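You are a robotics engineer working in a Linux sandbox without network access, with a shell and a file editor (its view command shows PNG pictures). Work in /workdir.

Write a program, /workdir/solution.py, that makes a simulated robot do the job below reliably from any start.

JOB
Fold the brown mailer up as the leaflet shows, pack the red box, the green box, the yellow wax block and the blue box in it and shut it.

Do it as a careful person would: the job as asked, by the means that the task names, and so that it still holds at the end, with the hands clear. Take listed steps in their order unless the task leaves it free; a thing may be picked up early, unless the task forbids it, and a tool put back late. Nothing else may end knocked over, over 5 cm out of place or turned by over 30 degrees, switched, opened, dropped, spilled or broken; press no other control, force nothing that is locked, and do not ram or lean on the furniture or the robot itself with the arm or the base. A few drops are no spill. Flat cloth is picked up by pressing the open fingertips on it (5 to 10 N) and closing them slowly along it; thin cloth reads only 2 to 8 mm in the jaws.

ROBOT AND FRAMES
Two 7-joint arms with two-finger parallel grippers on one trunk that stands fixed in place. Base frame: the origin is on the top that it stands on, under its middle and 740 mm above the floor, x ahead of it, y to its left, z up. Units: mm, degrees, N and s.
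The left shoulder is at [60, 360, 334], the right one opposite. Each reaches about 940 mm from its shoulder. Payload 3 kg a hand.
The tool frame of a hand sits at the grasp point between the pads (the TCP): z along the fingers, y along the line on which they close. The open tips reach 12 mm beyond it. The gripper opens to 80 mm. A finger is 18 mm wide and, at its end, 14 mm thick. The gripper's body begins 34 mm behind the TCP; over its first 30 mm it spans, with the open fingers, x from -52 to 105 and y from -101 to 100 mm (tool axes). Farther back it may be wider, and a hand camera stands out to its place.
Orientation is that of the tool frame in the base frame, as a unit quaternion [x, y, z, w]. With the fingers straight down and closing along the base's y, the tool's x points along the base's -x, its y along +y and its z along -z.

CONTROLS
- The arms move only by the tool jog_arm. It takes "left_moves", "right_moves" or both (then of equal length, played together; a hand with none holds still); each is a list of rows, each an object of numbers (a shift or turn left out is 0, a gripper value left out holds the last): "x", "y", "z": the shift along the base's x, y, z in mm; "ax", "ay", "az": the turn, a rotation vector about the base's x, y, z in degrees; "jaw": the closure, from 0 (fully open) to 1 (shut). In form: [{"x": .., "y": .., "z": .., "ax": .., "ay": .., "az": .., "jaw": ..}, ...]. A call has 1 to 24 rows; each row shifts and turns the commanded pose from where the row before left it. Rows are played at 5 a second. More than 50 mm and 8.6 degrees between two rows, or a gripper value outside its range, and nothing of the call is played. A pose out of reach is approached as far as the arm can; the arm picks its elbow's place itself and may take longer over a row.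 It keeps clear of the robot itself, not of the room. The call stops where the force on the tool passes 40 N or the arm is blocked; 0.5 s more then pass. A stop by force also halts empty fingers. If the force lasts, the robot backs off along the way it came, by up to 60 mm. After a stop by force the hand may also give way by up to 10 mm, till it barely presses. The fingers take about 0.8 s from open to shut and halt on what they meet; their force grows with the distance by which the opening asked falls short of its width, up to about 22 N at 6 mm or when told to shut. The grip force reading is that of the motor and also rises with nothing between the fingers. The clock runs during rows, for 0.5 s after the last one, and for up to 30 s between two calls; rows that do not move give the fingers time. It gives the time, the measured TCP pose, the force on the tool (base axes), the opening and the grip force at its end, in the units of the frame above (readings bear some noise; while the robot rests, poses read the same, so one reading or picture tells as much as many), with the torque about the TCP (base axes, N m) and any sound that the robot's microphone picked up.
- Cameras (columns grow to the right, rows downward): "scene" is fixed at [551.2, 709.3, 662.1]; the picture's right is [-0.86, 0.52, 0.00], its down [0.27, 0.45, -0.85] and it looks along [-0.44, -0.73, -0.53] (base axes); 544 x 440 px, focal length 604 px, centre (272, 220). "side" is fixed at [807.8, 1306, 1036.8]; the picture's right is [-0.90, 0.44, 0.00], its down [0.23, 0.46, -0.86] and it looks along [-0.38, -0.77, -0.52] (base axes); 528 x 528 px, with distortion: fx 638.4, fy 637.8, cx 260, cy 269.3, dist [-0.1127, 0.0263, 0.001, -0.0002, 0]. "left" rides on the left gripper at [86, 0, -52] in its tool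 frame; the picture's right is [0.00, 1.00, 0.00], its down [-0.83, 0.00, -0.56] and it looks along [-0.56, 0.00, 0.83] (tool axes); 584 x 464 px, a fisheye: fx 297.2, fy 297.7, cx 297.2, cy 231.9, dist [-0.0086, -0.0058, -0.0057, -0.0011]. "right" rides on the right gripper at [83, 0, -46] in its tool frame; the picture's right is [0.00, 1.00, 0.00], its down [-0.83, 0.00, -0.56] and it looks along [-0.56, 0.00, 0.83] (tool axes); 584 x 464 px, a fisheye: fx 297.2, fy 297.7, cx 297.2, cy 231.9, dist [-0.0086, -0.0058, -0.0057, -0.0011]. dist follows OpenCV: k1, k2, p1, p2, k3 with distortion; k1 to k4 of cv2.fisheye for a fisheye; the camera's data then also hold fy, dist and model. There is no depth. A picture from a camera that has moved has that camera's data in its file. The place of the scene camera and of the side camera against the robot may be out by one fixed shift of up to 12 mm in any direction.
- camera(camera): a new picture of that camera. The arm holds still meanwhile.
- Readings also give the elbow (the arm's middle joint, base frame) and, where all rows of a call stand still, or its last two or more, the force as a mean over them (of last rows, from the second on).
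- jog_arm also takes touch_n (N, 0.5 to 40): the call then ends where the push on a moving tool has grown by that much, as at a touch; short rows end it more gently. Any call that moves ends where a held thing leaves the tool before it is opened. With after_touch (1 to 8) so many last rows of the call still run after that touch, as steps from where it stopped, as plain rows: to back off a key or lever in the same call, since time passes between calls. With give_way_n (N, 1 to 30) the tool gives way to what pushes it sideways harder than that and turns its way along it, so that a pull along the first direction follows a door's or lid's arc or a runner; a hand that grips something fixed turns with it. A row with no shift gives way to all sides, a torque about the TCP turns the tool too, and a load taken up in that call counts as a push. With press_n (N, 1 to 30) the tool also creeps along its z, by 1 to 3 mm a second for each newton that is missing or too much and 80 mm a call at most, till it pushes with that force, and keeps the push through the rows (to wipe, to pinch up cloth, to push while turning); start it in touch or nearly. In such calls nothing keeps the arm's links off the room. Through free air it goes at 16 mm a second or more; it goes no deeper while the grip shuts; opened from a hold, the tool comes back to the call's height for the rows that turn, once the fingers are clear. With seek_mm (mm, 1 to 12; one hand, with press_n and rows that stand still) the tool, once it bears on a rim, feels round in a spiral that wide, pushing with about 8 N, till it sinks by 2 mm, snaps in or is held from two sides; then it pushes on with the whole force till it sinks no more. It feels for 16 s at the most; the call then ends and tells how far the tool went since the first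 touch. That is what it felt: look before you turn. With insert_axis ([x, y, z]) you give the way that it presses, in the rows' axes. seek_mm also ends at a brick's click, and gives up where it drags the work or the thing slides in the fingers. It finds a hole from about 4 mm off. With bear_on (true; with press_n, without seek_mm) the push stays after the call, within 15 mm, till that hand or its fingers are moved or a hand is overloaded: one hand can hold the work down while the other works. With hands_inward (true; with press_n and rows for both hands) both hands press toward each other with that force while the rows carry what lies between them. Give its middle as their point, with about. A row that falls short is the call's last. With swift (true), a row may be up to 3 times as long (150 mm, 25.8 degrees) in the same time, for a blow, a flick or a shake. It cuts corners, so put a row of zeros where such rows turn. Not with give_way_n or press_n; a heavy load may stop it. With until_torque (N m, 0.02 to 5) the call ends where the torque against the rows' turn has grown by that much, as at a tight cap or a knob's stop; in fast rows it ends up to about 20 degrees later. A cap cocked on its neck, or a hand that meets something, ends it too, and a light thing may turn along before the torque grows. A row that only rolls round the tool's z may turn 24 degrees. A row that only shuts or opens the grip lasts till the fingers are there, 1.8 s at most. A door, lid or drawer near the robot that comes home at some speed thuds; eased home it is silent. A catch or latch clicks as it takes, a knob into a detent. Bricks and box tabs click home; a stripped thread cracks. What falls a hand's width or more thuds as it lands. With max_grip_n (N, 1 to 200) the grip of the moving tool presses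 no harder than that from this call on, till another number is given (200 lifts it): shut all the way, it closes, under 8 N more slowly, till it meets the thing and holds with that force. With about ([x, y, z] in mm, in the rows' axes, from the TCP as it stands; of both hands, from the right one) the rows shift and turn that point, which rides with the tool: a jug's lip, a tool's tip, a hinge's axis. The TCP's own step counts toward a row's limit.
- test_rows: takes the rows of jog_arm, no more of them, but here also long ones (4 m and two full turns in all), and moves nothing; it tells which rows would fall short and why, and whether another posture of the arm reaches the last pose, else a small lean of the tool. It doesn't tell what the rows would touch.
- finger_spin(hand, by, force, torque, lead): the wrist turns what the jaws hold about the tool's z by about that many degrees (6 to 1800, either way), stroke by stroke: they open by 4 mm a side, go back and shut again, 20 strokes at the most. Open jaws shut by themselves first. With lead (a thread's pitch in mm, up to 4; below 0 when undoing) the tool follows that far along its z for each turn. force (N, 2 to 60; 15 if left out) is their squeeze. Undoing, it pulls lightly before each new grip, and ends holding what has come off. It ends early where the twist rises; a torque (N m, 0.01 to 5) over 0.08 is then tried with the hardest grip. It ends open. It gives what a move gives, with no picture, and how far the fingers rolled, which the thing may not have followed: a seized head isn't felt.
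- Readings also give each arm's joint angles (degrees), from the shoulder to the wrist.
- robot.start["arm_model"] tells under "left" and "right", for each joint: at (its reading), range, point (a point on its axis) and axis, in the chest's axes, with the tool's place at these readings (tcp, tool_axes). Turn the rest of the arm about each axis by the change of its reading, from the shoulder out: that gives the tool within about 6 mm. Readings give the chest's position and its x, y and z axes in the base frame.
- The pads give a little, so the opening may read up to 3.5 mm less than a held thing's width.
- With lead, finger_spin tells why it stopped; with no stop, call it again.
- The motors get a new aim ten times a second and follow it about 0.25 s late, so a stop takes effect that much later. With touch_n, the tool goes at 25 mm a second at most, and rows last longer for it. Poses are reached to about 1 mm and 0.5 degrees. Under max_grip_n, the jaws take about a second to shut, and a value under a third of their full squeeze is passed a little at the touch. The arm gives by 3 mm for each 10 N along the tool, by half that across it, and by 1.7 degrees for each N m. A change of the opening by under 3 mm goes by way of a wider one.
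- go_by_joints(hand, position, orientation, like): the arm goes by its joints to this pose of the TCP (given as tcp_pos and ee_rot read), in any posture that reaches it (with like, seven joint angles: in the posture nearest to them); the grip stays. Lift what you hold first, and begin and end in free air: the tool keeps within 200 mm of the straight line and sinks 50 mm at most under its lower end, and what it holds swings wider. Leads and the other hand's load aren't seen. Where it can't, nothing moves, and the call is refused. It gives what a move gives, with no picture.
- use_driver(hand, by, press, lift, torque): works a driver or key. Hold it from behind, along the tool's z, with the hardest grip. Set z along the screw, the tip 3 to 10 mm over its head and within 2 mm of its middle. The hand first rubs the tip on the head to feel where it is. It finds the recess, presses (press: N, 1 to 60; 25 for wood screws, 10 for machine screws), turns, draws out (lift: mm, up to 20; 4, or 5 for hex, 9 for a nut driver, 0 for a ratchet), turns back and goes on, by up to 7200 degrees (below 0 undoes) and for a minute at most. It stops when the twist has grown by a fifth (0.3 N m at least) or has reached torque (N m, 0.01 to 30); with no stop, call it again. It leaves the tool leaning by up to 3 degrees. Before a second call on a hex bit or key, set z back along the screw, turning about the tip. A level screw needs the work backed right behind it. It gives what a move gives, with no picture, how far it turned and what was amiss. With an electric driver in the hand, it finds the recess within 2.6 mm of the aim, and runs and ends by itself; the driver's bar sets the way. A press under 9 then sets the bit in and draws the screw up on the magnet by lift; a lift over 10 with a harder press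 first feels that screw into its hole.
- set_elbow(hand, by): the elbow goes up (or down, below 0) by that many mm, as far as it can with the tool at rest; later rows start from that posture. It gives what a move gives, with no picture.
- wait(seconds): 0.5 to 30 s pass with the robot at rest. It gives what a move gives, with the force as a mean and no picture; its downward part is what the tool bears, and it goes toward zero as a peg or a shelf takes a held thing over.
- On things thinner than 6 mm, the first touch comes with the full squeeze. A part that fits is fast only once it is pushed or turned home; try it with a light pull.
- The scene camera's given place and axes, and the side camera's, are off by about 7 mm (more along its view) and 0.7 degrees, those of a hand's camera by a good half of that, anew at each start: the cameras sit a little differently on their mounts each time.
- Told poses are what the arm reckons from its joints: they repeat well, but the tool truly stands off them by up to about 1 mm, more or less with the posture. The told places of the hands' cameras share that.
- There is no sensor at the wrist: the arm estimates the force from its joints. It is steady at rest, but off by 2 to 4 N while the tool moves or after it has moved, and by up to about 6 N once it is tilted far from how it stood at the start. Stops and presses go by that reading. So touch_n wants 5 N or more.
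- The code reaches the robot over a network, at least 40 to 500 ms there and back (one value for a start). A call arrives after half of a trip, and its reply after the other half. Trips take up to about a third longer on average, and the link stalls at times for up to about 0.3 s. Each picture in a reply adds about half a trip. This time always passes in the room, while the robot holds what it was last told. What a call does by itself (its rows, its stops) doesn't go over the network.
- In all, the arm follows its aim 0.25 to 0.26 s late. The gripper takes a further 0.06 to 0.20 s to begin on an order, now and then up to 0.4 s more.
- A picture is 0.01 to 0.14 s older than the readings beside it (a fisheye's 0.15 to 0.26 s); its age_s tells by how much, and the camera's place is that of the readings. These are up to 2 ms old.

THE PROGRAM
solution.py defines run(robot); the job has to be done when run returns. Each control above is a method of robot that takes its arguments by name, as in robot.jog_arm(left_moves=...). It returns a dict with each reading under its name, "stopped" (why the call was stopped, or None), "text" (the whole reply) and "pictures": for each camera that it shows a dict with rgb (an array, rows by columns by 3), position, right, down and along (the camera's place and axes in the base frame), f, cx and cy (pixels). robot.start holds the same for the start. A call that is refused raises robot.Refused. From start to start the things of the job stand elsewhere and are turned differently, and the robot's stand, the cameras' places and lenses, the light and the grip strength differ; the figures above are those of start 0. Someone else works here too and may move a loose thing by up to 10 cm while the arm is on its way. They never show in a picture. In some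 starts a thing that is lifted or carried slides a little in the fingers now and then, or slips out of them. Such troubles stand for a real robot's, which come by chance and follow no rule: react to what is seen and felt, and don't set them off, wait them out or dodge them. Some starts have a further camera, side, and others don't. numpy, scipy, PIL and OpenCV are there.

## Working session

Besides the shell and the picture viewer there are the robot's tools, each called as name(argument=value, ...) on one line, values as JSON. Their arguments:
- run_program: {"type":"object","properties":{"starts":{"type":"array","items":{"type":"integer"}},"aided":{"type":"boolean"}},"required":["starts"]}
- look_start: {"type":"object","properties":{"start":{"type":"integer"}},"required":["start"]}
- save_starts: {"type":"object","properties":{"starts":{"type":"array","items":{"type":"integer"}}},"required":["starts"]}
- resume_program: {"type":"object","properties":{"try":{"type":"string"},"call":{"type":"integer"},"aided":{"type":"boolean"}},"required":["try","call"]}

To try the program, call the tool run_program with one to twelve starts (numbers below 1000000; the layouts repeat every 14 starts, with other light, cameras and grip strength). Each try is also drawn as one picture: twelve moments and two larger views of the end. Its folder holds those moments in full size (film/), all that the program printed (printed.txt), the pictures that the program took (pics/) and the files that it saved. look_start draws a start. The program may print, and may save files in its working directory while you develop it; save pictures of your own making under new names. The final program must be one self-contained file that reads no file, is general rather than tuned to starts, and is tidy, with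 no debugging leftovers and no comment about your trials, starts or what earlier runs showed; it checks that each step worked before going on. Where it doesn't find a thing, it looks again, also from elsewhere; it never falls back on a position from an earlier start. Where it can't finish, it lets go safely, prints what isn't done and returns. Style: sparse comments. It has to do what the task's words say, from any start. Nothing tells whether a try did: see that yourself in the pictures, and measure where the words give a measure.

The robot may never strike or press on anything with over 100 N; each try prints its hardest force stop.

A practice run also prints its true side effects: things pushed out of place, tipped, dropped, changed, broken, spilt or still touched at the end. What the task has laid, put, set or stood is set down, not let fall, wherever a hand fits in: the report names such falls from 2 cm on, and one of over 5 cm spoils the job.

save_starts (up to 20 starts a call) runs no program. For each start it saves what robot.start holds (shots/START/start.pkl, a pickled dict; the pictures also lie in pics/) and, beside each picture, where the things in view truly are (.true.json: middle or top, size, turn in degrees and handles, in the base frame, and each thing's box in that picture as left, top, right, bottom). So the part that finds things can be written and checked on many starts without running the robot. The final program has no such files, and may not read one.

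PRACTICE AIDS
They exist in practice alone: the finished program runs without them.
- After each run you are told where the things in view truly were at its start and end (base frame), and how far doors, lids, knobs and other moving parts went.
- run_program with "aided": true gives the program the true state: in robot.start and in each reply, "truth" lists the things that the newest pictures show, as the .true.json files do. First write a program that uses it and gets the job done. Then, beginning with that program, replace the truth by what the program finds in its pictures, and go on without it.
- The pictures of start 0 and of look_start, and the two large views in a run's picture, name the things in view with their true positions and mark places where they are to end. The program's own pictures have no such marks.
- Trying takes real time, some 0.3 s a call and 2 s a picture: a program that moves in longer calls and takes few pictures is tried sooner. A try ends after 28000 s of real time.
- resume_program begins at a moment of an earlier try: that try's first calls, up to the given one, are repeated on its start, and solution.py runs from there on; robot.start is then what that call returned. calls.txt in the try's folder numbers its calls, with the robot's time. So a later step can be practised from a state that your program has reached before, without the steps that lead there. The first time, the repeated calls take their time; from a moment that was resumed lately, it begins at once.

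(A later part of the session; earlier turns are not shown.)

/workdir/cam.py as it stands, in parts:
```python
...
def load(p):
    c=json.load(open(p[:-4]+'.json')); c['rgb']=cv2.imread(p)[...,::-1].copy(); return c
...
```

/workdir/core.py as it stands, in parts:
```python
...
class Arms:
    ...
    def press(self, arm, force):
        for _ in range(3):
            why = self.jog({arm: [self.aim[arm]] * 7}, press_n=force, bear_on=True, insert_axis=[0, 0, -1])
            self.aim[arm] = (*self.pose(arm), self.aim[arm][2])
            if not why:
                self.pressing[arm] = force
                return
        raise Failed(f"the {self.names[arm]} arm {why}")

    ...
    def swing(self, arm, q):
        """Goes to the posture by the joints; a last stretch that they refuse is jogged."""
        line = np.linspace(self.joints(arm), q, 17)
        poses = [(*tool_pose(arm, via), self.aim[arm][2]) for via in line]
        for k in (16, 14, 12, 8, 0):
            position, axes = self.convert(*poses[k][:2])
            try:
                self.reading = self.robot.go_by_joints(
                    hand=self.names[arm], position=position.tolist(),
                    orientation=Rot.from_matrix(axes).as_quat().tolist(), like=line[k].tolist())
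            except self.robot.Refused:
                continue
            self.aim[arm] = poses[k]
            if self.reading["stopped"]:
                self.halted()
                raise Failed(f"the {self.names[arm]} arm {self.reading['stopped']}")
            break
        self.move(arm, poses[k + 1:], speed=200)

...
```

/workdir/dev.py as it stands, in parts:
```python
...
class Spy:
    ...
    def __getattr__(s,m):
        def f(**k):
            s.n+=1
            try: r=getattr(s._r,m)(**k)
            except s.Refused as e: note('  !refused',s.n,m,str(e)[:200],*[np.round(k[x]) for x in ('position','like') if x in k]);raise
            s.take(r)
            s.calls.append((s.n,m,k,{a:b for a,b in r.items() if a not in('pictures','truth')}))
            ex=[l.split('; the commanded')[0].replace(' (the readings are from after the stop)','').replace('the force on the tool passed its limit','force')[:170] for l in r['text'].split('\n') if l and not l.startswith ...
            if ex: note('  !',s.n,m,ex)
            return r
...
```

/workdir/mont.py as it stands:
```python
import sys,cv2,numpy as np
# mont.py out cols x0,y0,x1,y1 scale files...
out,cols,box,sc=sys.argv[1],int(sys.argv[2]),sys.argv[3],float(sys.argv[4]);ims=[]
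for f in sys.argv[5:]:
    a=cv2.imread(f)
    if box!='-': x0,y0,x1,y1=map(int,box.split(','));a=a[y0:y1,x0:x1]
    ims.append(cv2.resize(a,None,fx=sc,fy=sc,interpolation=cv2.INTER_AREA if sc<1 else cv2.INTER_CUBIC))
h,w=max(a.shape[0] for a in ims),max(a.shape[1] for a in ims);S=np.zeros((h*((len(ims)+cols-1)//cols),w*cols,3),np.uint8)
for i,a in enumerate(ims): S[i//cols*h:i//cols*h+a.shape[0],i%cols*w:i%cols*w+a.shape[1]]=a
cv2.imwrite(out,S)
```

View /workdir/runs/062_start0/film.png

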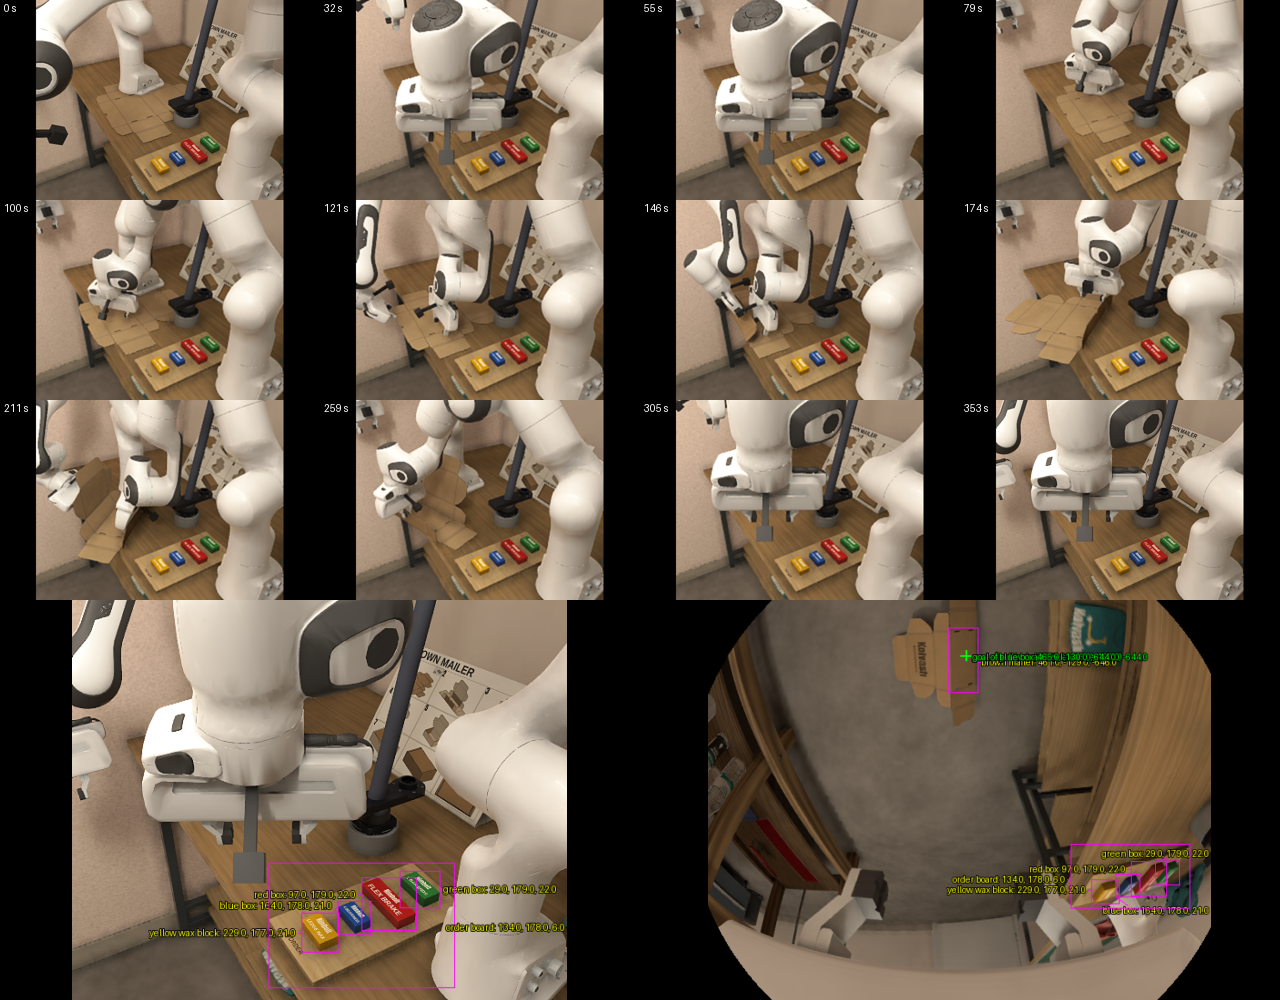

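```bash
cd /workdir && grep -v "^    good" runs/062_start11/notes.txt | cut -c1-190
```

```text
== surveying the bench 0
#9 t14 survey [ 178. -129.   61.]  
    saw [ 4.5  0.2 -0.5] fe+=3 be+=3 outer+=3 [585.98, 0.66] 13.8s
bench (900.0, 0.0, 0.0) (np.float64(108.30004491148904), np.float64(0.13697412354185678)) 326.0 [ 178.5 -128.4   61.2] [ 1.7 -0.3  4.3 -0.5 -0.2 -0.2] [ 0.4  1.6 -5.5  0.2  0.  -0.1]
== raising the front wall 32
#37 t81 approach/drag/bring [ 178. -129.   61.]  
  ! 40 jog_arm ['stopped in row 5 (left hand): force at 40 N']
  ! 41 jog_arm ['stopped in row 7 (left hand): force at 40 N']
  ! 42 jog_arm ['stopped in row 24 (left hand): force at 40 N']
#48 t100 drag/bring/front_wall [ 263. -156.   62.]  
#53 t104 approach/drag/bring [ 263. -156.   62.]  
  ! 56 jog_arm ['stopped in row 14 (left hand): force at 40 N']
#62 t115 drag/bring/front_wall [ 294. -165.   63.]  
#67 t119 approach/hold/front_wall [ 294. -165.   63.]  
#77 t155   held [ 291. -166.   62.]  front=145 fe+=-25 fe-=-24
       N [-55.6 -34.   38.9] err [ 1.7 -0.5  2.7] F [ 3.6 -1.1  8.4] q [ 14  11   7 161  38  35  12] gap 69.5
       F [78.5  9.7 16.4] err [-1.1 -1.4  0.3] F [-1.9  5.4 20.5] q [  62   31   -6  134  -36    5 -115] gap 79.8
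#83 t161 front_wall [ 291. -166.   62.]  front=86 fe+=-11 fe-=-10
== raising the back wall 83
#91 t174 pinch/steer/bring [ 291. -166.   62.]  
#100 t190 steer/bring/back_wall [ 226. -131.  222.]  
#106 t196 approach/hold/back_wall [ 226. -131.  222.]  
#115 t223   held [ 226. -131.  222.]  front=83 back=95 lid=9 tuck=3
       N [-24.9  37.8 207.1] err [ 0.1 -0.2  0.8] F [-2.5  2.5  1.7] q [  2 -10  13 159  56  81  26] gap 39.9
       F [-14.4 -39.6  16.8] err [-0.1 -0.7  0.2] F [-1.6  5.5 17.4] q [ 80  29 -12 143 -33  -3  55] gap 79.4
#119 t249   held [ 225. -131.  222.]  back=138 lid=-28 tuck=-13 be+=-6 be-=-6
       N [-26.2  44.3  40.4] err [ 4.3 -3.   3.6] F [  3.7 -10.5  12.3] q [  2  23  16 152  60  56   9] gap 39.9
       F [-14.3 -40.3  16.8] err [-0.6 -0.3  0.2] F [-2.3  7.1 18.8] q [ 81  29 -13 143 -33  -3  55] gap 79.4
#125 t256 back_wall [ 225. -130.  222.]  back=78 lid=-2 be-=-1
== folding a pair of ears in 125
#133 t270 pinch/steer/bring [ 225. -130.  222.]  
#142 t285 steer/bring/present/ears [ 279. -190.   94.]  front=86 back=73
#148 t293 pinch/steer/bring [ 279. -190.   94.]  
#154 t299 steer/bring/present/ears [ 278. -191.   94.]  
#158 t314   held [ 279. -191.   94.]  back=71 fe+=142 be+=-1
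       N [-69.7 -68.8  49.4] err [-0.1  0.5 -0.5] F [ 0.1  1.3 -1.1] q [  -5    8   28  167   40    9 -110] gap 2.7
       F [110.3 -26.8  42.2] err [ 0.3 -0.1  0.2] F [-1.1  1.5 -1.1] q [  60   25    1  136   -2   19 -113] gap 60.4
#163 t318 ears [ 278. -191.   94.]  fe+=83
#170 t336   held [ 278. -192.   94.]  back=69 be+=139
       N [-69.6 -68.8  49.5] err [-0.1  0.6 -0.4] F [-0.5 -0.2 -0.7] q [  -5    8   28  166   40    9 -111] gap 2.7
       F [106.9  31.4  41.9] err [0.  0.3 0. ] F [0.5 1.9 0. ] q [  52   24   15  143    4    8 -115] gap 60.0
#175 t340 ears [ 279. -191.   94.]  be+=81
== raising a side wall 175
#189 t375   held [ 277. -194.   94.] tilt2 front=84 fe+=90 be+=91 outer+=90 rim+=8 inner+=7
       N [-71.9 -66.3  54. ] err [ 0.   0.  -0.1] F [-0.5  0.5 -0.1] q [  -7    7   30  167   44   10 -114] gap 2.7
       F [ 96.6 -33.6 140.5] err [-0.4  0.1  1.2] F [-1.9  0.7 -2.6] q [ 51  11  10 141   7  19 -32] gap 0.0
#195 t378 side_wall [ 279. -192.   94.]  front=86 fe+=83 be+=81 outer+=48 rim+=1 inner+=1
== folding a pair of ears in 195
#204 t416 steer/bring/present/ears [279. -39. 126.]  
#210 t424 pinch/steer/bring [279. -39. 126.]  
#216 t430 steer/bring/present/ears [280. -39. 126.]  
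#220 t445   held [280. -39. 126.]  fe-=142
       N [-110.8  -27.1   42.3] err [0.7 0.1 0.3] F [-0.1 -0.9 -0.9] q [  25   16   10  155  -17   10 -165] gap 59.7
       F [ 70.6 -67.5  50.3] err [ 0.1 -0.2  0.4] F [-0.1  0.3  0.7] q [ 54  15   8 155  67   1 -58] gap 2.7
#225 t448 ears [281. -39. 126.]  fe-=83
#231 t467   held [280. -39. 126.]  outer+=47 be-=140 wing-=5
       N [-106.3   30.9   42.3] err [0.3 0.5 0.4] F [-0.8 -0.2 -0.8] q [ -39   31   58  158  -61   23 -139] gap 60.4
       F [ 71.3 -66.6  50.2] err [ 0.  -0.2  0.3] F [-1.6 -0.1  0.8] q [ 55  15   8 155  67   1 -58] gap 2.7
#236 t471 ears [280. -39. 126.]  be-=81
== raising a side wall 236
#244 t482 steer/bring/present/side_wall [ 260. -106.  112.]  back=71
#257 t516   held [ 259. -105.  112.] tilt1 fe-=90 outer-=90 rim-=7 inner-=6
       N [-99.4 -34.  141.3] err [ 0.7 -1.5  2. ] F [-0.6  0.3 -0.3] q [  -3  -19   40  168   45   32 -115] gap 0.0
       F [ 72.8 -66.8  50.9] err [-0.2  0.  -0.1] F [-1.1  0.8  0.5] q [ 60  19   4 148  51   5 -54] gap 2.7
#263 t520 side_wall [ 261. -106.  112.]  fe-=83 outer-=48 rim-=1 inner-=1
== rolling a side wall in 263
#276 t541 approach/first_roll [ 259. -104.  112.]  fe-=90 be-=97 outer-=90 rim-=45 inner-=11
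#281 t547 first_roll [ 260. -104.  112.]  be-=90
  ! 285 jog_arm ['heard: click, click']
#293 t565 check_roll/first_roll [268. -96. 105.]  back=86 lid=-4 tuck=-15 rim-=80 inner-=99
== rolling a side wall in 293
#301 t593 pinch/steer/bring [268. -96. 105.]  outer+=45
#309 t604 steer/bring/second_roll [313. -45.  88.]  
#315 t612 approach/second_roll [311. -46.  87.]  
#322 t619 approach/roll_up/second_roll [305. -43.  85.]  
#329 t629 second_roll [303. -46.  85.] tilt1 fe+=90 outer+=90 rim+=43 inner+=12
  ! 333 jog_arm ['heard: click, click']
#340 t647 check_roll/second_roll [302. -54.  84.]  be+=90 rim+=79 inner+=101
== turning the mailer for packing 340
#347 t658 pinch/steer/bring [302. -54.  84.]  
#356 t675 steer/bring/turn_round [251. -42. -80.]  
== packing the red box 356
  !refused 373 go_by_joints it found no way there; nothing moved [194.  39. 106.] [ 44.   7.  26. 151.  14.  26.  38.]
  !refused 374 go_by_joints it found no way there; nothing moved [207.  76. 131.] [ 45.   7.  25. 147.  11.  25.  37.]
#381 t712 approach/pack [251. -42. -80.]  
== packing the green box 389
#405 t749 approach/pack [251. -41. -80.]  
== packing the yellow wax block 413
#427 t781 approach/pack [251. -41. -80.]  
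== packing the blue box 435
#450 t812 approach/pack [251. -41. -80.]  
== bending the tuck flap 458
#465 t831 approach/bend_tuck [251. -41. -80.]  
#469 t843   held [305. -31. -80.] tilt3 lid=23 tuck=28
       N [ -0.6  40.9 214.6] err [ 0.   0.6 -0.3] F [-1.3  3.  -1.9] q [ 38 -19  25 163 -90  31  44] gap 2.7
       F [-795.4  -43.4  190.1] err [0. 0. 0.] F [-0.9  0.1 -1.3] q [-88 -15   0 160   0  36   2] gap 79.4
#474 t848 bend_tuck [290. -35. -80.]  lid=3 tuck=9
WITHDRAW the tuck panel is bent by 9 degrees
#488 t868 find_mailer [290. -35. -80.]  
#494 t874 approach/bend_tuck [290. -35. -80.]  
#497 t885   held [335. -28. -80.] tilt4 lid=24 tuck=33
       N [ -0.5  25.3 211.4] err [0.2 0.6 0.3] F [-1.7  2.2 -0.9] q [  50  -14   13  161 -101   40   52] gap 2.7
  ! 498 jog_arm ['heard: thud, thud, thud']
#502 t890 bend_tuck [ 634. -112. -108.] tilt88 
#508 t897 approach/bend_tuck [ 634. -112. -108.] tilt88 
#511 t910   held [ 634. -112. -108.] tilt88 
       N [  0.3 -34.7  83.9] err [-0.4 -0.2  0.5] F [-1.2  0.8 -1.2] q [  26   29    4  122 -103   36   50] gap 0.0
#516 t915 bend_tuck [ 634. -112. -108.] tilt88 
WITHDRAW the tuck panel is bent by 33 degrees
#528 t929 find_mailer [ 634. -112. -108.] tilt88 
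#534 t939 approach/bend_tuck [ 634. -112. -108.] tilt88 
#537 t952   held [ 634. -112. -108.] tilt88 
       N [ -0.  -34.6  83.9] err [-0.2  0.1  0.5] F [-1.   1.1 -0.6] q [  27   29    3  122 -102   36   50] gap 0.0
#542 t956 bend_tuck [ 634. -112. -108.] tilt88 
WITHDRAW the tuck panel is bent by 33 degrees
#554 t971 find_mailer [ 634. -112. -108.] tilt88 
#560 t980 approach/bend_tuck [ 634. -112. -108.] tilt88 
#563 t993   held [ 634. -112. -108.] tilt88 
       N [  0.4 -34.9  83.7] err [-0.6 -0.2  0.3] F [-1.4  1.9 -0.5] q [  27   29    2  122 -103   35   51] gap 0.0
#568 t998 bend_tuck [ 634. -112. -108.] tilt88 
WITHDRAW None
```

```bash
cd /workdir && grep -v "^    good" runs/062_start1/notes.txt | cut -c1-190; echo; grep -v "^    good" runs/062_start12/notes.txt | cut -c1-190
```

```text
== surveying the bench 0
#10 t16 survey [134. 179. -81.]  
    saw NONE
#16 t35 survey [ 134. -179.  -99.]  
    saw [-2.9  0.2  0.1] be-=5 outer-=3 [581.75, 0.82] 12.0s
bench (np.float64(449.0), np.float64(-158.0), np.float64(0.8263241397292475)) (np.float64(68.32527286835514), np.float64(0.033976683337191865)) 700.0 [ 133.8 -179.4  -98.7] [-1.7  0.7 -2.2  
== raising the back wall 39
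#44 t102 approach/drag/bring [ 134. -179.  -99.]  
#52 t113 drag/bring/start_lid/back_wall [ 119. -173.  -99.]  
#58 t122 approach/hold/start_lid [ 119. -173.  -99.]  
#75 t176   held [ 118. -176.  -98.]  lid=3
       N [-23.9 167.3 228.4] err [ 0.1 -1.2  0.2] F [0.3 2.4 0.6] q [ 29 -25   2 159  17  66  30] gap 40.2
       F [ 1.9 37.7 15.7] err [-0.7 -0.8 -0.1] F [-4.2  2.8 19.2] q [ 79  34   0 123  12  25  60] gap 80.0
#80 t179 start_lid/back_wall [ 118. -176.  -98.]  
WITHDRAW there is no room to work on the mailer
#92 t204 find_mailer [ 118. -175.  -98.]  
#99 t217 approach/hold/start_lid [ 118. -175.  -98.]  
#116 t271   held [ 118. -177.  -98.]  back=42 lid=34 tuck=4
       N [-25.5 168.5 226.3] err [ 1.1  0.3 -0.1] F [0.2 0.4 0.1] q [ 30 -24   1 159  16  66  29] gap 40.2
       F [ 1.6 37.8 15.7] err [-0.6 -0.7 -0.2] F [-2.9  3.9 17.4] q [ 79  34   1 123  12  25  61] gap 80.0
#121 t274 start_lid/back_wall [ 118. -177.  -98.]  back=14 lid=12 tuck=1
#132 t297 drag/bring/back_wall [ 163. -172. -100.]  back=16
#137 t302 approach/drag/bring [ 163. -172. -100.]  
#145 t311 drag/bring/back_wall [ 165. -169. -100.]  
#150 t316 approach/hold/back_wall [ 165. -169. -100.]  
#159 t344   held [ 165. -169. -100.]  back=78 lid=34
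       N [-25.3  37.2 206.5] err [-0.4  0.4  0.2] F [ 1.  -0.8  0.8] q [ 21  -5   7 153  34  90  18] gap 40.2
       F [  1.  -33.7  15.3] err [ 0.1 -0.7  0. ] F [ 0.7  5.6 17.8] q [ 82  32   0 129  -8  18  80] gap 80.0
#163 t370   held [ 164. -169. -100.]  back=136 lid=-41 be+=-2 be-=-2
       N [-26.7  45.3  40.5] err [6.3 0.6 3.7] F [14.4 -2.9 13.6] q [ 24  24   7 149  37  64   8] gap 40.2
       F [  1.4 -35.1  15.3] err [-1.3 -0.9  0. ] F [-2.8  4.1 18.6] q [ 83  32  -1 129  -8  18  80] gap 80.0
#169 t377 back_wall [ 164. -169. -100.]  back=74 lid=-18
== raising the front wall 169
#180 t406 pinch/steer/bring [ 164. -169. -100.]  
#189 t427 steer/bring/front_wall [ 222. -175.   45.]  
#194 t434 pinch/steer/bring [ 222. -175.   45.]  
#202 t450 steer/bring/front_wall [ 256. -163.  102.]  back=76
  !refused 204 go_by_joints it found no way there; nothing moved [ 86. 174. 271.] [ 70.   2.  17. 126.  -1.  52.  10.]
  !refused 205 go_by_joints it found no way there; nothing moved [105. 173. 285.] [ 73.   0.  12. 126.  -1.  53.   8.]
  !refused 206 go_by_joints it found no way there; nothing moved [123. 171. 299.] [ 77.  -1.   6. 125.  -1.  54.   6.]
  ! 208 jog_arm ['right hand out of reach, approached as far as the arm can: row 4 (row 4: the arm would meet the other arm; short by 9.0 mm and 0.0 degrees)']
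WITHDRAW the right arm fell short
#223 t482 find_mailer [ 259. -163.  103.]  back=74
WITHDRAW the right arm finds no free way
#238 t508 find_mailer [ 259. -163.  103.]  
WITHDRAW the right arm finds no free way
#253 t534 find_mailer [ 259. -163.  103.]  
WITHDRAW None

== surveying the bench 0
  ! 4 go_by_joints ['stopped (left hand): force at 57 N']
WITHDRAW the left arm stopped (left hand): the force on the tool passed its limit at 57 N (the readings are from after the stop); the commanded pose is now the measured one
  ! 12 go_by_joints ['stopped (left hand): force at 40 N']
WITHDRAW the left arm stopped (left hand): the force on the tool passed its limit at 40 N (the readings are from after the stop); the commanded pose is now the measured one
#25 t29 survey [ 42. 193. -92.]  
    saw NONE
#31 t46 survey [  42. -193.  -88.]  
    saw [ 4.4 -5.6  0.1]  [443.57, 0.85] 12.0s
bench (np.float64(415.0), np.float64(-135.0), np.float64(14.374467281305343)) (np.float64(120.41328839594202), np.float64(-0.1610804751316648)) 700.0 [  42.2 -193.3  -88. ] [-2.5  2.  -1.4 -
== raising the back wall 54
WITHDRAW there is no room to work on the mailer
#66 t118 find_mailer [  42. -193.  -88.]  
#74 t129 approach/drag/bring [  42. -193.  -88.]  
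#82 t140 drag/bring/start_lid/back_wall [  77. -144.  -87.]  
#87 t143 approach/drag/bring [  77. -144.  -87.]  
#95 t150 drag/bring/start_lid/back_wall [  71. -145.  -87.]  
#100 t156 approach/hold/start_lid [  71. -145.  -87.]  
#117 t205   held [  70. -147.  -86.]  lid=4
       N [-24.4 167.7 226.4] err [ 0.7 -0.6 -0.1] F [ 0.2  1.  -0.4] q [ 43 -24   3 158  19  65  32] gap 40.2
       F [ 2.1 37.  16.6] err [-0.9 -1.2  0.1] F [-2.1  3.8 19.2] q [ 83  30   2 133  15  18  73] gap 80.0
#122 t207 start_lid/back_wall [  70. -147.  -86.]  
WITHDRAW there is no room to work on the mailer
#134 t229 find_mailer [  70. -147.  -86.]  
#140 t239 approach/hold/start_lid [  70. -147.  -86.]  
  ! 151 jog_arm ['stopped in row 4 (left hand): force at 40 N']
  ! 153 jog_arm ['stopped in row 5 (right hand): force at 40 N']
#161 t294   held [  68. -149.  -86.]  
       N [-26.2 167.1 227.5] err [0.3 1.2 1.2] F [ 0.9 -0.8 -0.7] q [ 44 -24   3 158  19  65  31] gap 39.8
       F [ 2.2 37.2 16.3] err [-0.4 -1.6  0. ] F [-1.4  2.8 16.8] q [ 83  30   2 132  15  18  74] gap 80.0
#166 t297 start_lid/back_wall [  68. -149.  -86.]  
WITHDRAW there is no room to work on the mailer
#178 t319 find_mailer [  68. -149.  -86.]  lid=6
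#184 t329 approach/hold/start_lid [  68. -149.  -86.]  
  ! 195 jog_arm ['stopped in row 3 (left hand): force at 40 N']
#203 t381   held [  67. -152.  -86.]  
       N [-25.5 167.6 226.9] err [0.8 0.5 0.5] F [1.8 1.7 1.3] q [ 44 -24   2 158  18  65  32] gap 39.8
       F [ 2.9 37.5 16.6] err [-0.3 -1.8 -0.1] F [-1.1  4.7 18.1] q [ 84  30   1 132  16  18  74] gap 80.0
#208 t383 start_lid/back_wall [  67. -152.  -86.]  
WITHDRAW None
```

```bash
cd /workdir && cat > calls.py <<'E'
# calls.py run first last : brief list of calls (canonical frame)
from dev import *
import sys
d=pickle.load(open(f'runs/{sys.argv[1]}/log.pkl','rb'));f=d['flip'];names=('right','left')[::int(f[1])]
for n,m,k,r in d['calls']:
    if int(sys.argv[2])<=n<=int(sys.argv[3]) and m!='camera':
        mv=[(('N' if a.startswith(names[0]) else 'F'),len(v),(np.sum([[w['x'],w['y'],w['z']] for w in v],0)*f).round(1).tolist()) for a,v in k.items() if a.endswith('_moves')]
        o={a:v for a,v in k.items() if not a.endswith('_moves') and a not in('orientation','like','position','insert_axis')}
        s=''
        for a in (sys.argv[4] if len(sys.argv)>4 else 'NF'):
            nm=names['NF'.index(a)];s+=f" | {a} {np.array(r[nm+'_tcp_pos'])*f} {np.array(r[nm+'_ft_force'])*f}"+(f" q{np.array(r[nm+'_joint angles']).round().astype(int)} g{r[nm+'_finger_gap']}" if '-q' in sys.argv else '')
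        print(' '.join(f"{n} {r['t']} {m[:4]} {mv or ''} {o or ''} {s} {'STOP' if r['stopped'] else ''}".split()))
E
python3 calls.py 062_start1 59 75; python3 calls.py 062_start1 107 116;  python3 calls.py 062_start12 108 116; python3 calls.py 062_start12 1 13 N -q; grep -n "def bend_tuck" -A32 job_old2.py
```

```text
59 125.7 jog_ [('F', 4, [0.0, -0.0, -85.0])] | N [ 369.8 -520.1 300. ] [-0.5 1.5 -1.3] | F [ 156.4 -178.7 19.5] [ 0.9 -0.5 0.7]
60 127.4 jog_ [('F', 4, [0.0, -0.0, -5.0])] | N [ 369.8 -520. 300. ] [-0.3 0.9 -1.4] | F [ 156.2 -178.9 16.2] [0.1 1.5 2.7]
61 129.7 jog_ [('F', 7, [0.0, -0.0, 0.0])] {'press_n': 18, 'bear_on': True} | N [ 369.8 -520. 300.1] [ 0.5 2. -1.2] | F [ 156.4 -179.6 15.8] [-1.4 5.4 18.1]
62 135.0 go_b {'hand': 'left'} | N [ 442.9 -198.7 73.2] [-0.6 0.5 -1. ] | F [ 156.5 -179.8 15.8] [-1.3 4.5 18.2]
63 136.3 jog_ [('N', 1, [0.0, 0.0, -0.0])] | N [ 442.9 -198.8 73.2] [-0.8 2.4 -1. ] | F [ 156.5 -179.8 15.8] [-0.8 4.8 18.5]
64 137.3 jog_ [('N', 1, [0.0, -0.0, 0.0])] | N [ 442.9 -198.8 73.2] [-0.9 2.2 -1.2] | F [ 156.5 -179.8 15.8] [-0.9 5.7 19.1]
65 138.7 jog_ [('N', 3, [0.0, -0.0, -55.0])] | N [ 443.4 -199.1 18.3] [-1.3 1.8 3.1] | F [ 156.5 -179.9 15.8] [-0.1 5.4 19.5]
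66 140.0 jog_ [('N', 2, [0.0, -0.0, -2.0])] | N [ 442.8 -199.1 16.9] [-0.9 -0.1 2.4] | F [ 156.5 -179.9 15.9] [ 0. 5.1 17.1]
67 141.9 jog_ [('N', 8, [0.0, -0.0, -10.0])] {'touch_n': 6} | N [ 442.7 -198.8 14.3] [-1.7 0.7 2.5] | F [ 156.6 -179.9 15.9] [ 0. 4.9 16.9] STOP
68 144.7 jog_ [('N', 13, [-15.6, 2.3, 0.9])] {'touch_n': 5} | N [ 436.2 -198.1 15.2] [ 0.3 0.4 -0.9] | F [ 156.6 -180. 15.8] [-0.4 6.6 18.9] STOP
69 146.6 jog_ [('N', 5, [-4.9, 1.0, -1.3])] | N [ 435.2 -197.8 14.2] [11.1 -1.6 -0.1] | F [ 155.9 -180.1 15.8] [-2.5 6.6 18. ]
70 152.3 jog_ [('N', 24, [-16.1, 2.6, 85.3])] | N [ 418. -195.1 99.1] [ 6.4 -0.2 -0.3] | F [ 155.4 -180.3 15.8] [-4.7 5.7 17.9]
71 157.9 jog_ [('N', 24, [-46.3, 7.3, 74.4])] | N [ 368.9 -188.9 173.4] [-0.4 1. -0.1] | F [ 155.6 -180.4 15.8] [-4. 5.5 18.7]
72 163.6 jog_ [('N', 24, [-77.4, 12.3, 52.9])] | N [ 291.6 -176.8 227. ] [0.2 0.8 0.4] | F [ 155.7 -180.5 15.8] [-4.1 1.6 16. ]
73 164.6 jog_ [('N', 1, [-3.5, 0.6, 1.7])] | N [ 287.9 -175.5 228.4] [-0.6 1.2 0.4] | F [ 155.7 -180.6 15.8] [-4.8 3.1 18.8]
74 175.6 wait {'seconds': 10} | N [ 288. -175.6 228.4] [0.3 2.4 0.6] | F [ 155.9 -180.8 15.7] [-4.2 2.8 19.2]
107 235.5 jog_ [('N', 2, [0.0, -0.0, -2.0])] | N [ 442.3 -195.1 15.8] [ 0. 0.2 -0.8] | F [ 155.8 -181. 15.9] [-1.7 4.1 18.4]
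108 237.4 jog_ [('N', 8, [0.0, -0.0, -10.0])] {'touch_n': 6} | N [ 441.8 -195.1 12.5] [0.1 1. 1. ] | F [ 155.8 -181.1 15.9] [-1.2 4.3 18.9] STOP
109 240.1 jog_ [('N', 13, [-15.3, 2.0, 0.9])] {'touch_n': 5} | N [ 436. -194.4 14.1] [ 0.3 2. -0.2] | F [ 155.8 -181.1 15.9] [-0.7 4.2 18.5] STOP
110 242.1 jog_ [('N', 6, [-5.0, 0.7, -2.0])] | N [ 435. -194. 12.9] [11.3 1.1 -0.6] | F [ 155. -181.3 15.7] [-2.1 4.3 19.1]
111 247.8 jog_ [('N', 24, [-16.1, 2.3, 85.3])] | N [ 415.5 -191.6 95.6] [ 1.9 1.9 -1.1] | F [ 154.9 -181.4 15.7] [-2.6 3.9 17.6]
112 253.5 jog_ [('N', 24, [-46.5, 6.5, 74.4])] | N [ 369. -185.5 171.3] [ 2.9 1. -2.1] | F [ 155. -181.5 15.7] [-2.8 5. 17.2]
113 259.1 jog_ [('N', 24, [-77.6, 10.9, 52.9])] | N [ 291.7 -174.1 224.5] [ 2.4 2.8 -0.7] | F [ 155.1 -181.6 15.7] [-3.9 4.7 18.2]
114 260.1 jog_ [('N', 1, [-3.5, 0.5, 1.7])] | N [ 288.3 -173.2 226.2] [ 1.5 0.8 -1.2] | F [ 155.1 -181.6 15.7] [-3.9 4.5 17.9]
115 271.0 wait {'seconds': 10} | N [ 288.4 -173.2 226.3] [0.2 0.4 0.1] | F [ 155.2 -181.8 15.7] [-2.9 3.9 17.4]
108 171.0 jog_ [('N', 2, [0.0, -0.0, -2.0])] | N [ 392.8 -102.9 17. ] [-2.9 0.2 3.7] | F [ 109.1 -143.8 16.6] [-1.2 6. 18.7]
109 172.8 jog_ [('N', 8, [0.0, -0.0, -10.0])] {'touch_n': 6} | N [ 392.4 -103.1 12.6] [-0.6 0.7 0.1] | F [ 109.2 -143.8 16.5] [-1. 5.2 18.6] STOP
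110 175.4 jog_ [('N', 13, [-15.1, -0.8, 0.9])] {'touch_n': 5} | N [ 386.5 -103.4 14. ] [ 0.5 1.2 -1.8] | F [ 109. -144. 16.5] [-0.8 5. 19.7] STOP
111 177.2 jog_ [('N', 6, [-5.0, -0.3, -1.8])] | N [ 385.4 -103.6 12.5] [10.2 1.7 -0.5] | F [ 108.3 -144.5 16.5] [-2.7 2.3 18.4]
112 182.6 jog_ [('N', 24, [-16.3, -0.9, 85.3])] | N [ 368.4 -104.1 97.2] [9.4 1.5 1.3] | F [ 107.7 -144.9 16.6] [-5.1 3.8 16.8]
113 188.0 jog_ [('N', 24, [-46.9, -2.5, 74.4])] | N [ 318.7 -106.4 171.6] [-0.2 1. 0. ] | F [ 107.8 -145. 16.6] [-4.3 3.9 17.3]
114 193.4 jog_ [('N', 24, [-78.3, -4.1, 52.9])] | N [ 240.6 -111.5 225.2] [ 0.5 0.1 -0.5] | F [ 107.9 -145.1 16.6] [-3.2 3.9 17.3]
115 194.2 jog_ [('N', 1, [-3.6, -0.2, 1.7])] | N [ 237.1 -111.8 226.5] [0.5 0.9 0.7] | F [ 107.9 -145.1 16.6] [-3.1 4.4 17.1]
116 204.8 wait {'seconds': 10} | N [ 237.2 -111.9 226.4] [ 0.2 1. -0.4] | F [ 108.1 -145.2 16.6] [-2.1 3.8 19.2]
1 1.4 jog_ [('F', 4, [0.0, -0.0, 108.9]), ('N', 4, [0.0, -0.0, 139.9])] | N [605. -85. 410.1] [ 1.7 -0.1 -1.5] q[22 9 5 96 -1 75 27] g80.0
2 3.9 go_b {'hand': 'right'} | N [605. -85. 410.1] [ 0.8 -0.6 -0.9] q[22 9 5 96 -1 76 27] g80.0
3 6.5 go_b {'hand': 'right'} | N [605. -85. 410.1] [ 1.2 -0.6 -1.2] q[22 9 5 96 -1 76 27] g80.0
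4 8.0 go_b {'hand': 'left'} | N [ 600.4 -174. 268.6] [-0.2 2.2 7.4] q[ 16 15 5 106 -7 73 25] g80.0 STOP
5 8.8 jog_ [('F', 1, [0.0, -0.0, 0.0])] {'max_grip_n': 200} | N [ 600.3 -174. 268.6] [-0.1 2.4 7.3] q[ 16 15 5 106 -7 73 25] g80.0
6 9.6 jog_ [('F', 1, [0.0, -0.0, 0.0])] | N [ 600.3 -174. 268.6] [-0.3 2.4 7.2] q[ 16 15 5 106 -7 73 25] g80.0
7 10.8 jog_ [('N', 1, [0.0, -0.0, 0.0])] {'max_grip_n': 200} | N [ 600.1 -174.8 268.4] [-0.1 3.6 5.7] q[ 16 15 5 106 -7 73 25] g80.0
8 12.0 jog_ [('N', 3, [0.0, -0.0, 71.4])] | N [ 600. -173.6 339.2] [-0.1 1. -0.6] q[ 16 12 5 100 -6 81 23] g80.0
9 13.0 jog_ [('F', 2, [0.0, -0.0, 10.2]), ('N', 2, [0.0, -0.0, 70.0])] | N [ 600.5 -173. 409. ] [-0.3 0.9 -0.9] q[16 11 5 91 -6 91 23] g80.0
10 13.8 go_b {'hand': 'right'} | N [ 600.6 -173.1 408.9] [-0.4 1. -0.8] q[16 11 5 91 -6 91 23] g80.0
11 15.0 go_b {'hand': 'left'} | N [ 514.7 -142.4 386.8] [ 0.9 -0. 0.7] q[ 20 8 9 99 -9 100 16] g80.0
12 16.2 go_b {'hand': 'left'} | N [ 527.8 -236.2 258.9] [0.4 2. 6.2] q[ 10 15 11 108 -14 92 16] g80.0 STOP
13 17.0 jog_ [('F', 1, [0.0, -0.0, 0.0])] {'max_grip_n': 200} | N [ 527.8 -236.1 258.9] [0. 1.4 6.4] q[ 10 15 11 108 -14 92 16] g80.0
443:    def bend_tuck(self):
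444-        path = self.approach(NEAR, *(tuck_twist(self.box, camera) for camera in (0, 180)))
445-        self.arms.move(NEAR, path[1:6], speed=60, spin=25)
446-        self.arms.wait(3)
447-        self.look("twisted");self.show(NEAR)
448-        self.arms.move(NEAR, path[6:], speed=80)
449-        self.look("rest", tuck=27)
450-        path = self.approach(NEAR, *(tuck_push(self.box, camera) for camera in (0, 180)))
451-        self.arms.move(NEAR, path[1:], speed=30, jolts=1)
452-        self.arms.wait(6)
453-        self.look("pushed");self.show(NEAR)
454-        self.arms.move(NEAR, path[-2:0:-1], speed=60)
455-        self.look("rest", tuck=60)
456-
457-    def wings_in(self):
458-        paths = [self.approach(arm, wing_path(self.box, side)) for arm, side in ((NEAR, 1), (FAR, -1))]
459-        for a, b in ((1, 4), (4, 7), (7, 10), (10, 13), (13, 14), (14, 16)):
460-            self.arms.together([path[a:b] for path in paths])
461-            self.look(f"wings {b}");self.show(NEAR);self.show(FAR)
462-        self.arms.wait(10)
463-        self.arms.together([moved(path[-1:], 25 * path[-1][1][:, 0] + 20 * UP) + moved(path[-1:], 25 * path[-1][1][:, 0] + vec(40, 0, 110))
464-                            for path in paths], speed=100)
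465-        self.look("rest", {("wing", 1): 90, ("wing", -1): 90}, lid=60)
466-
467-    def shut(self):
468-        self.stand_by(FAR)
469-        path = self.approach(NEAR, *(closing_path(self.box, camera) for camera in (180, 0)))
470-        was = self.box.at(0, 0, 0)
471-        for k in range(1, len(path)):
472-            self.arms.move(NEAR, moved(path[k:k + 1], self.box.at(0, 0, 0) - was), speed=30, jolts=2)
473-            self.look(f"tuck {k}");self.show(NEAR);self.arms.picture(NEAR)
474-        self.arms.shift(NEAR, -14 * UP, speed=6, jolts=1, touch_n=15)
475-        self.arms.wait(10)
```

View /workdir/runs/062_start12/film.png

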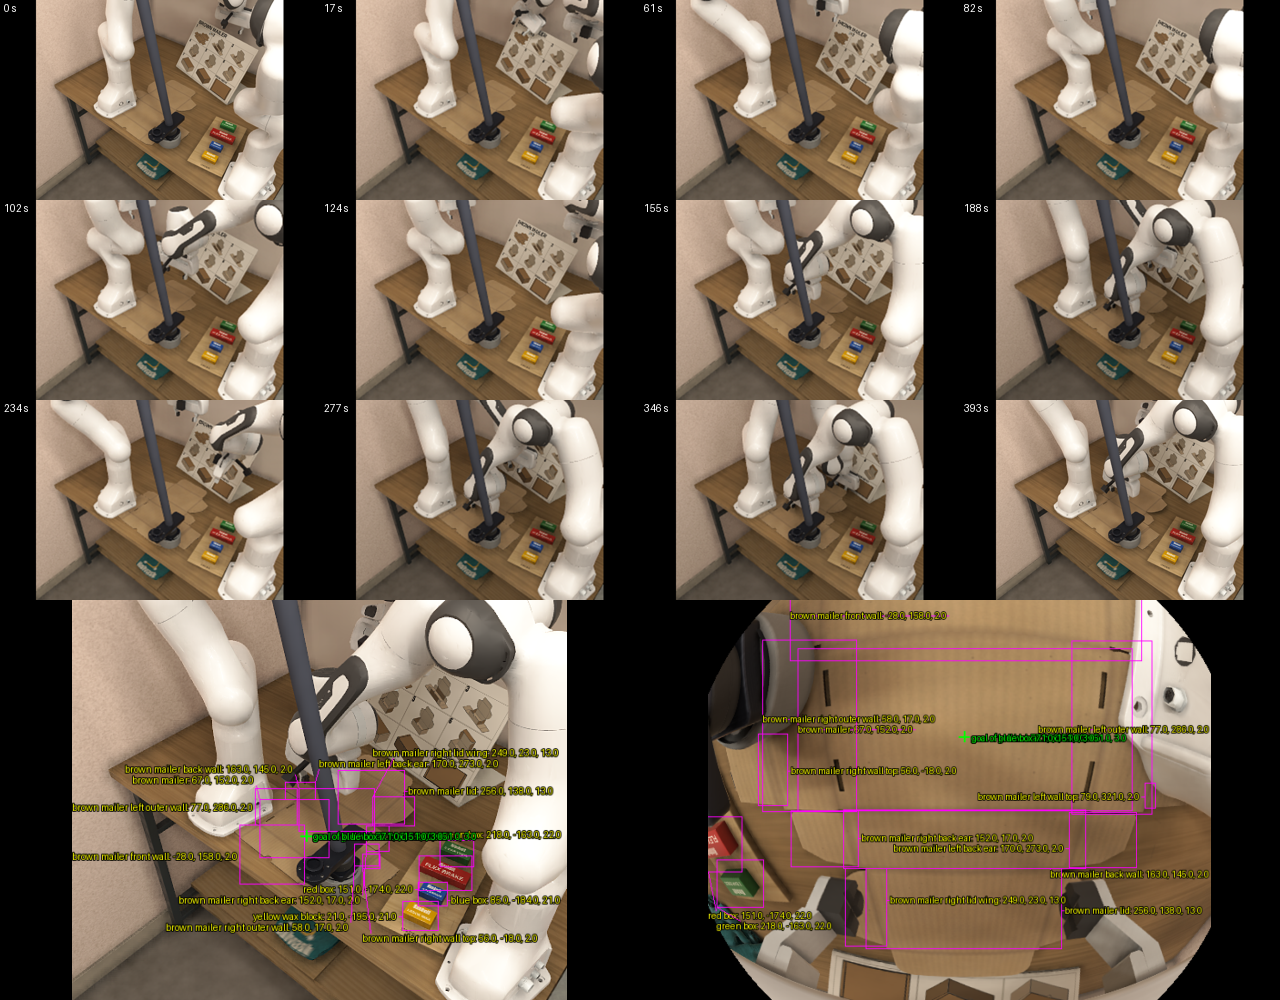

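```bash
cd /workdir && python3 calls.py 062_start0 130 141 F -q; ls runs/062_start0/pics | tr '\n' ' ' | cut -c1-1500
```

```text
131 254.0 jog_ [('F', 9, [1.7, -1.9, -62.2])] | F [197.9 -63.9 47.6] [-0.1 1.3 1.1] q[ 92 20 -14 147 34 10 88] g2.8
132 259.4 jog_ [('F', 24, [147.3, -123.5, 0.0])] | F [ 345.3 -186.9 47.4] [ 0. -0.7 1.8] q[ 59 38 3 108 2 38 -12] g2.6
133 260.6 jog_ [('F', 3, [3.3, -24.2, 0.0])] | F [ 348.9 -211.2 47.6] [ 0.1 -0.5 2.2] q[ 58 41 6 102 -2 41 -23] g2.6
134 262.4 jog_ [('F', 3, [0.0, 0.0, 0.0])] {'max_grip_n': 200} | F [ 348.8 -211.1 47.4] [ 0.1 -0.5 0.4] q[ 58 42 6 102 -2 42 -23] g60.4
135 263.7 jog_ [('F', 4, [0.0, 0.0, 100.0])] | F [ 348.2 -210.9 146.4] [-1.1 0.9 0.2] q[ 58 31 5 103 0 51 -23] g60.5
136 264.8 wait {'seconds': 0.5} | F [ 348.6 -211.2 146.6] [-0.1 -0.4 1.8] q[ 58 31 5 102 0 51 -23] g60.5
140 268.8 go_b {'hand': 'left'} | F [369.9 300.2 289.7] [ 0.8 -0.5 1.6] q[ 3 -36 0 158 15 65 -124] g60.5
141 270.9 go_b {'hand': 'right'} | F [370.1 300. 289.7] [0.1 0.1 1.3] q[ 3 -36 1 158 15 65 -124] g60.5
000_left.json 000_left.png 000_right.json 000_right.png 000_scene.json 000_scene.png 000_side.json 000_side.png 010_right.json 010_right.png 011_left.json 011_left.png 012_side.json 012_side.png 019_right.json 019_right.png 022_right.json 022_right.png 026_right.json 026_right.png 034_left.json 034_left.png 038_left.json 038_left.png 041_left.json 041_left.png 045_right.json 045_right.png 046_left.json 046_left.png 047_side.json 047_side.png 056_right.json 056_right.png 057_left.json 057_left.png 058_side.json 058_side.png 061_right.json 061_right.png 062_left.json 062_left.png 063_side.json 063_side.png 071_right.json 071_right.png 072_left.json 072_left.png 073_side.json 073_side.png 076_right.json 076_right.png 077_left.json 077_left.png 078_side.json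 078_side.png 092_side.json 092_side.png 096_right.json 096_right.png 097_left.json 097_left.png 098_side.json 098_side.png 105_right.json 105_right.png 106_left.json 106_left.png 107_side.json 107_side.png 115_right.json 115_right.png 116_left.json 116_left.png 117_side.json 117_side.png 121_right.json 121_right.png 122_left.json 122_left.png 123_side.json 123_side.png 134_side.json 134_side.png 140_side.json 140_side.png 144_right.json 144_right.png 145_left.json 145_left.png 146_side.json 146_side.png 153_right.json 153_right.png 154_left.json 154_left.png 155_side.json 155_side.png 163_right.json 163_right.png 164_left.json 164_left.png 165_side.json 165_side.png 169_right.json 169_right.png 170_left.json 170_left.png 171_
```

```bash
cd /workdir/runs/062_start0/pics && python3 ../../../mont.py /workdir/v/a.png 3 - 0.85 163_right.png 164_left.png 165_side.png 153_right.png 154_left.png 155_side.png
```

```text
(no output)
```

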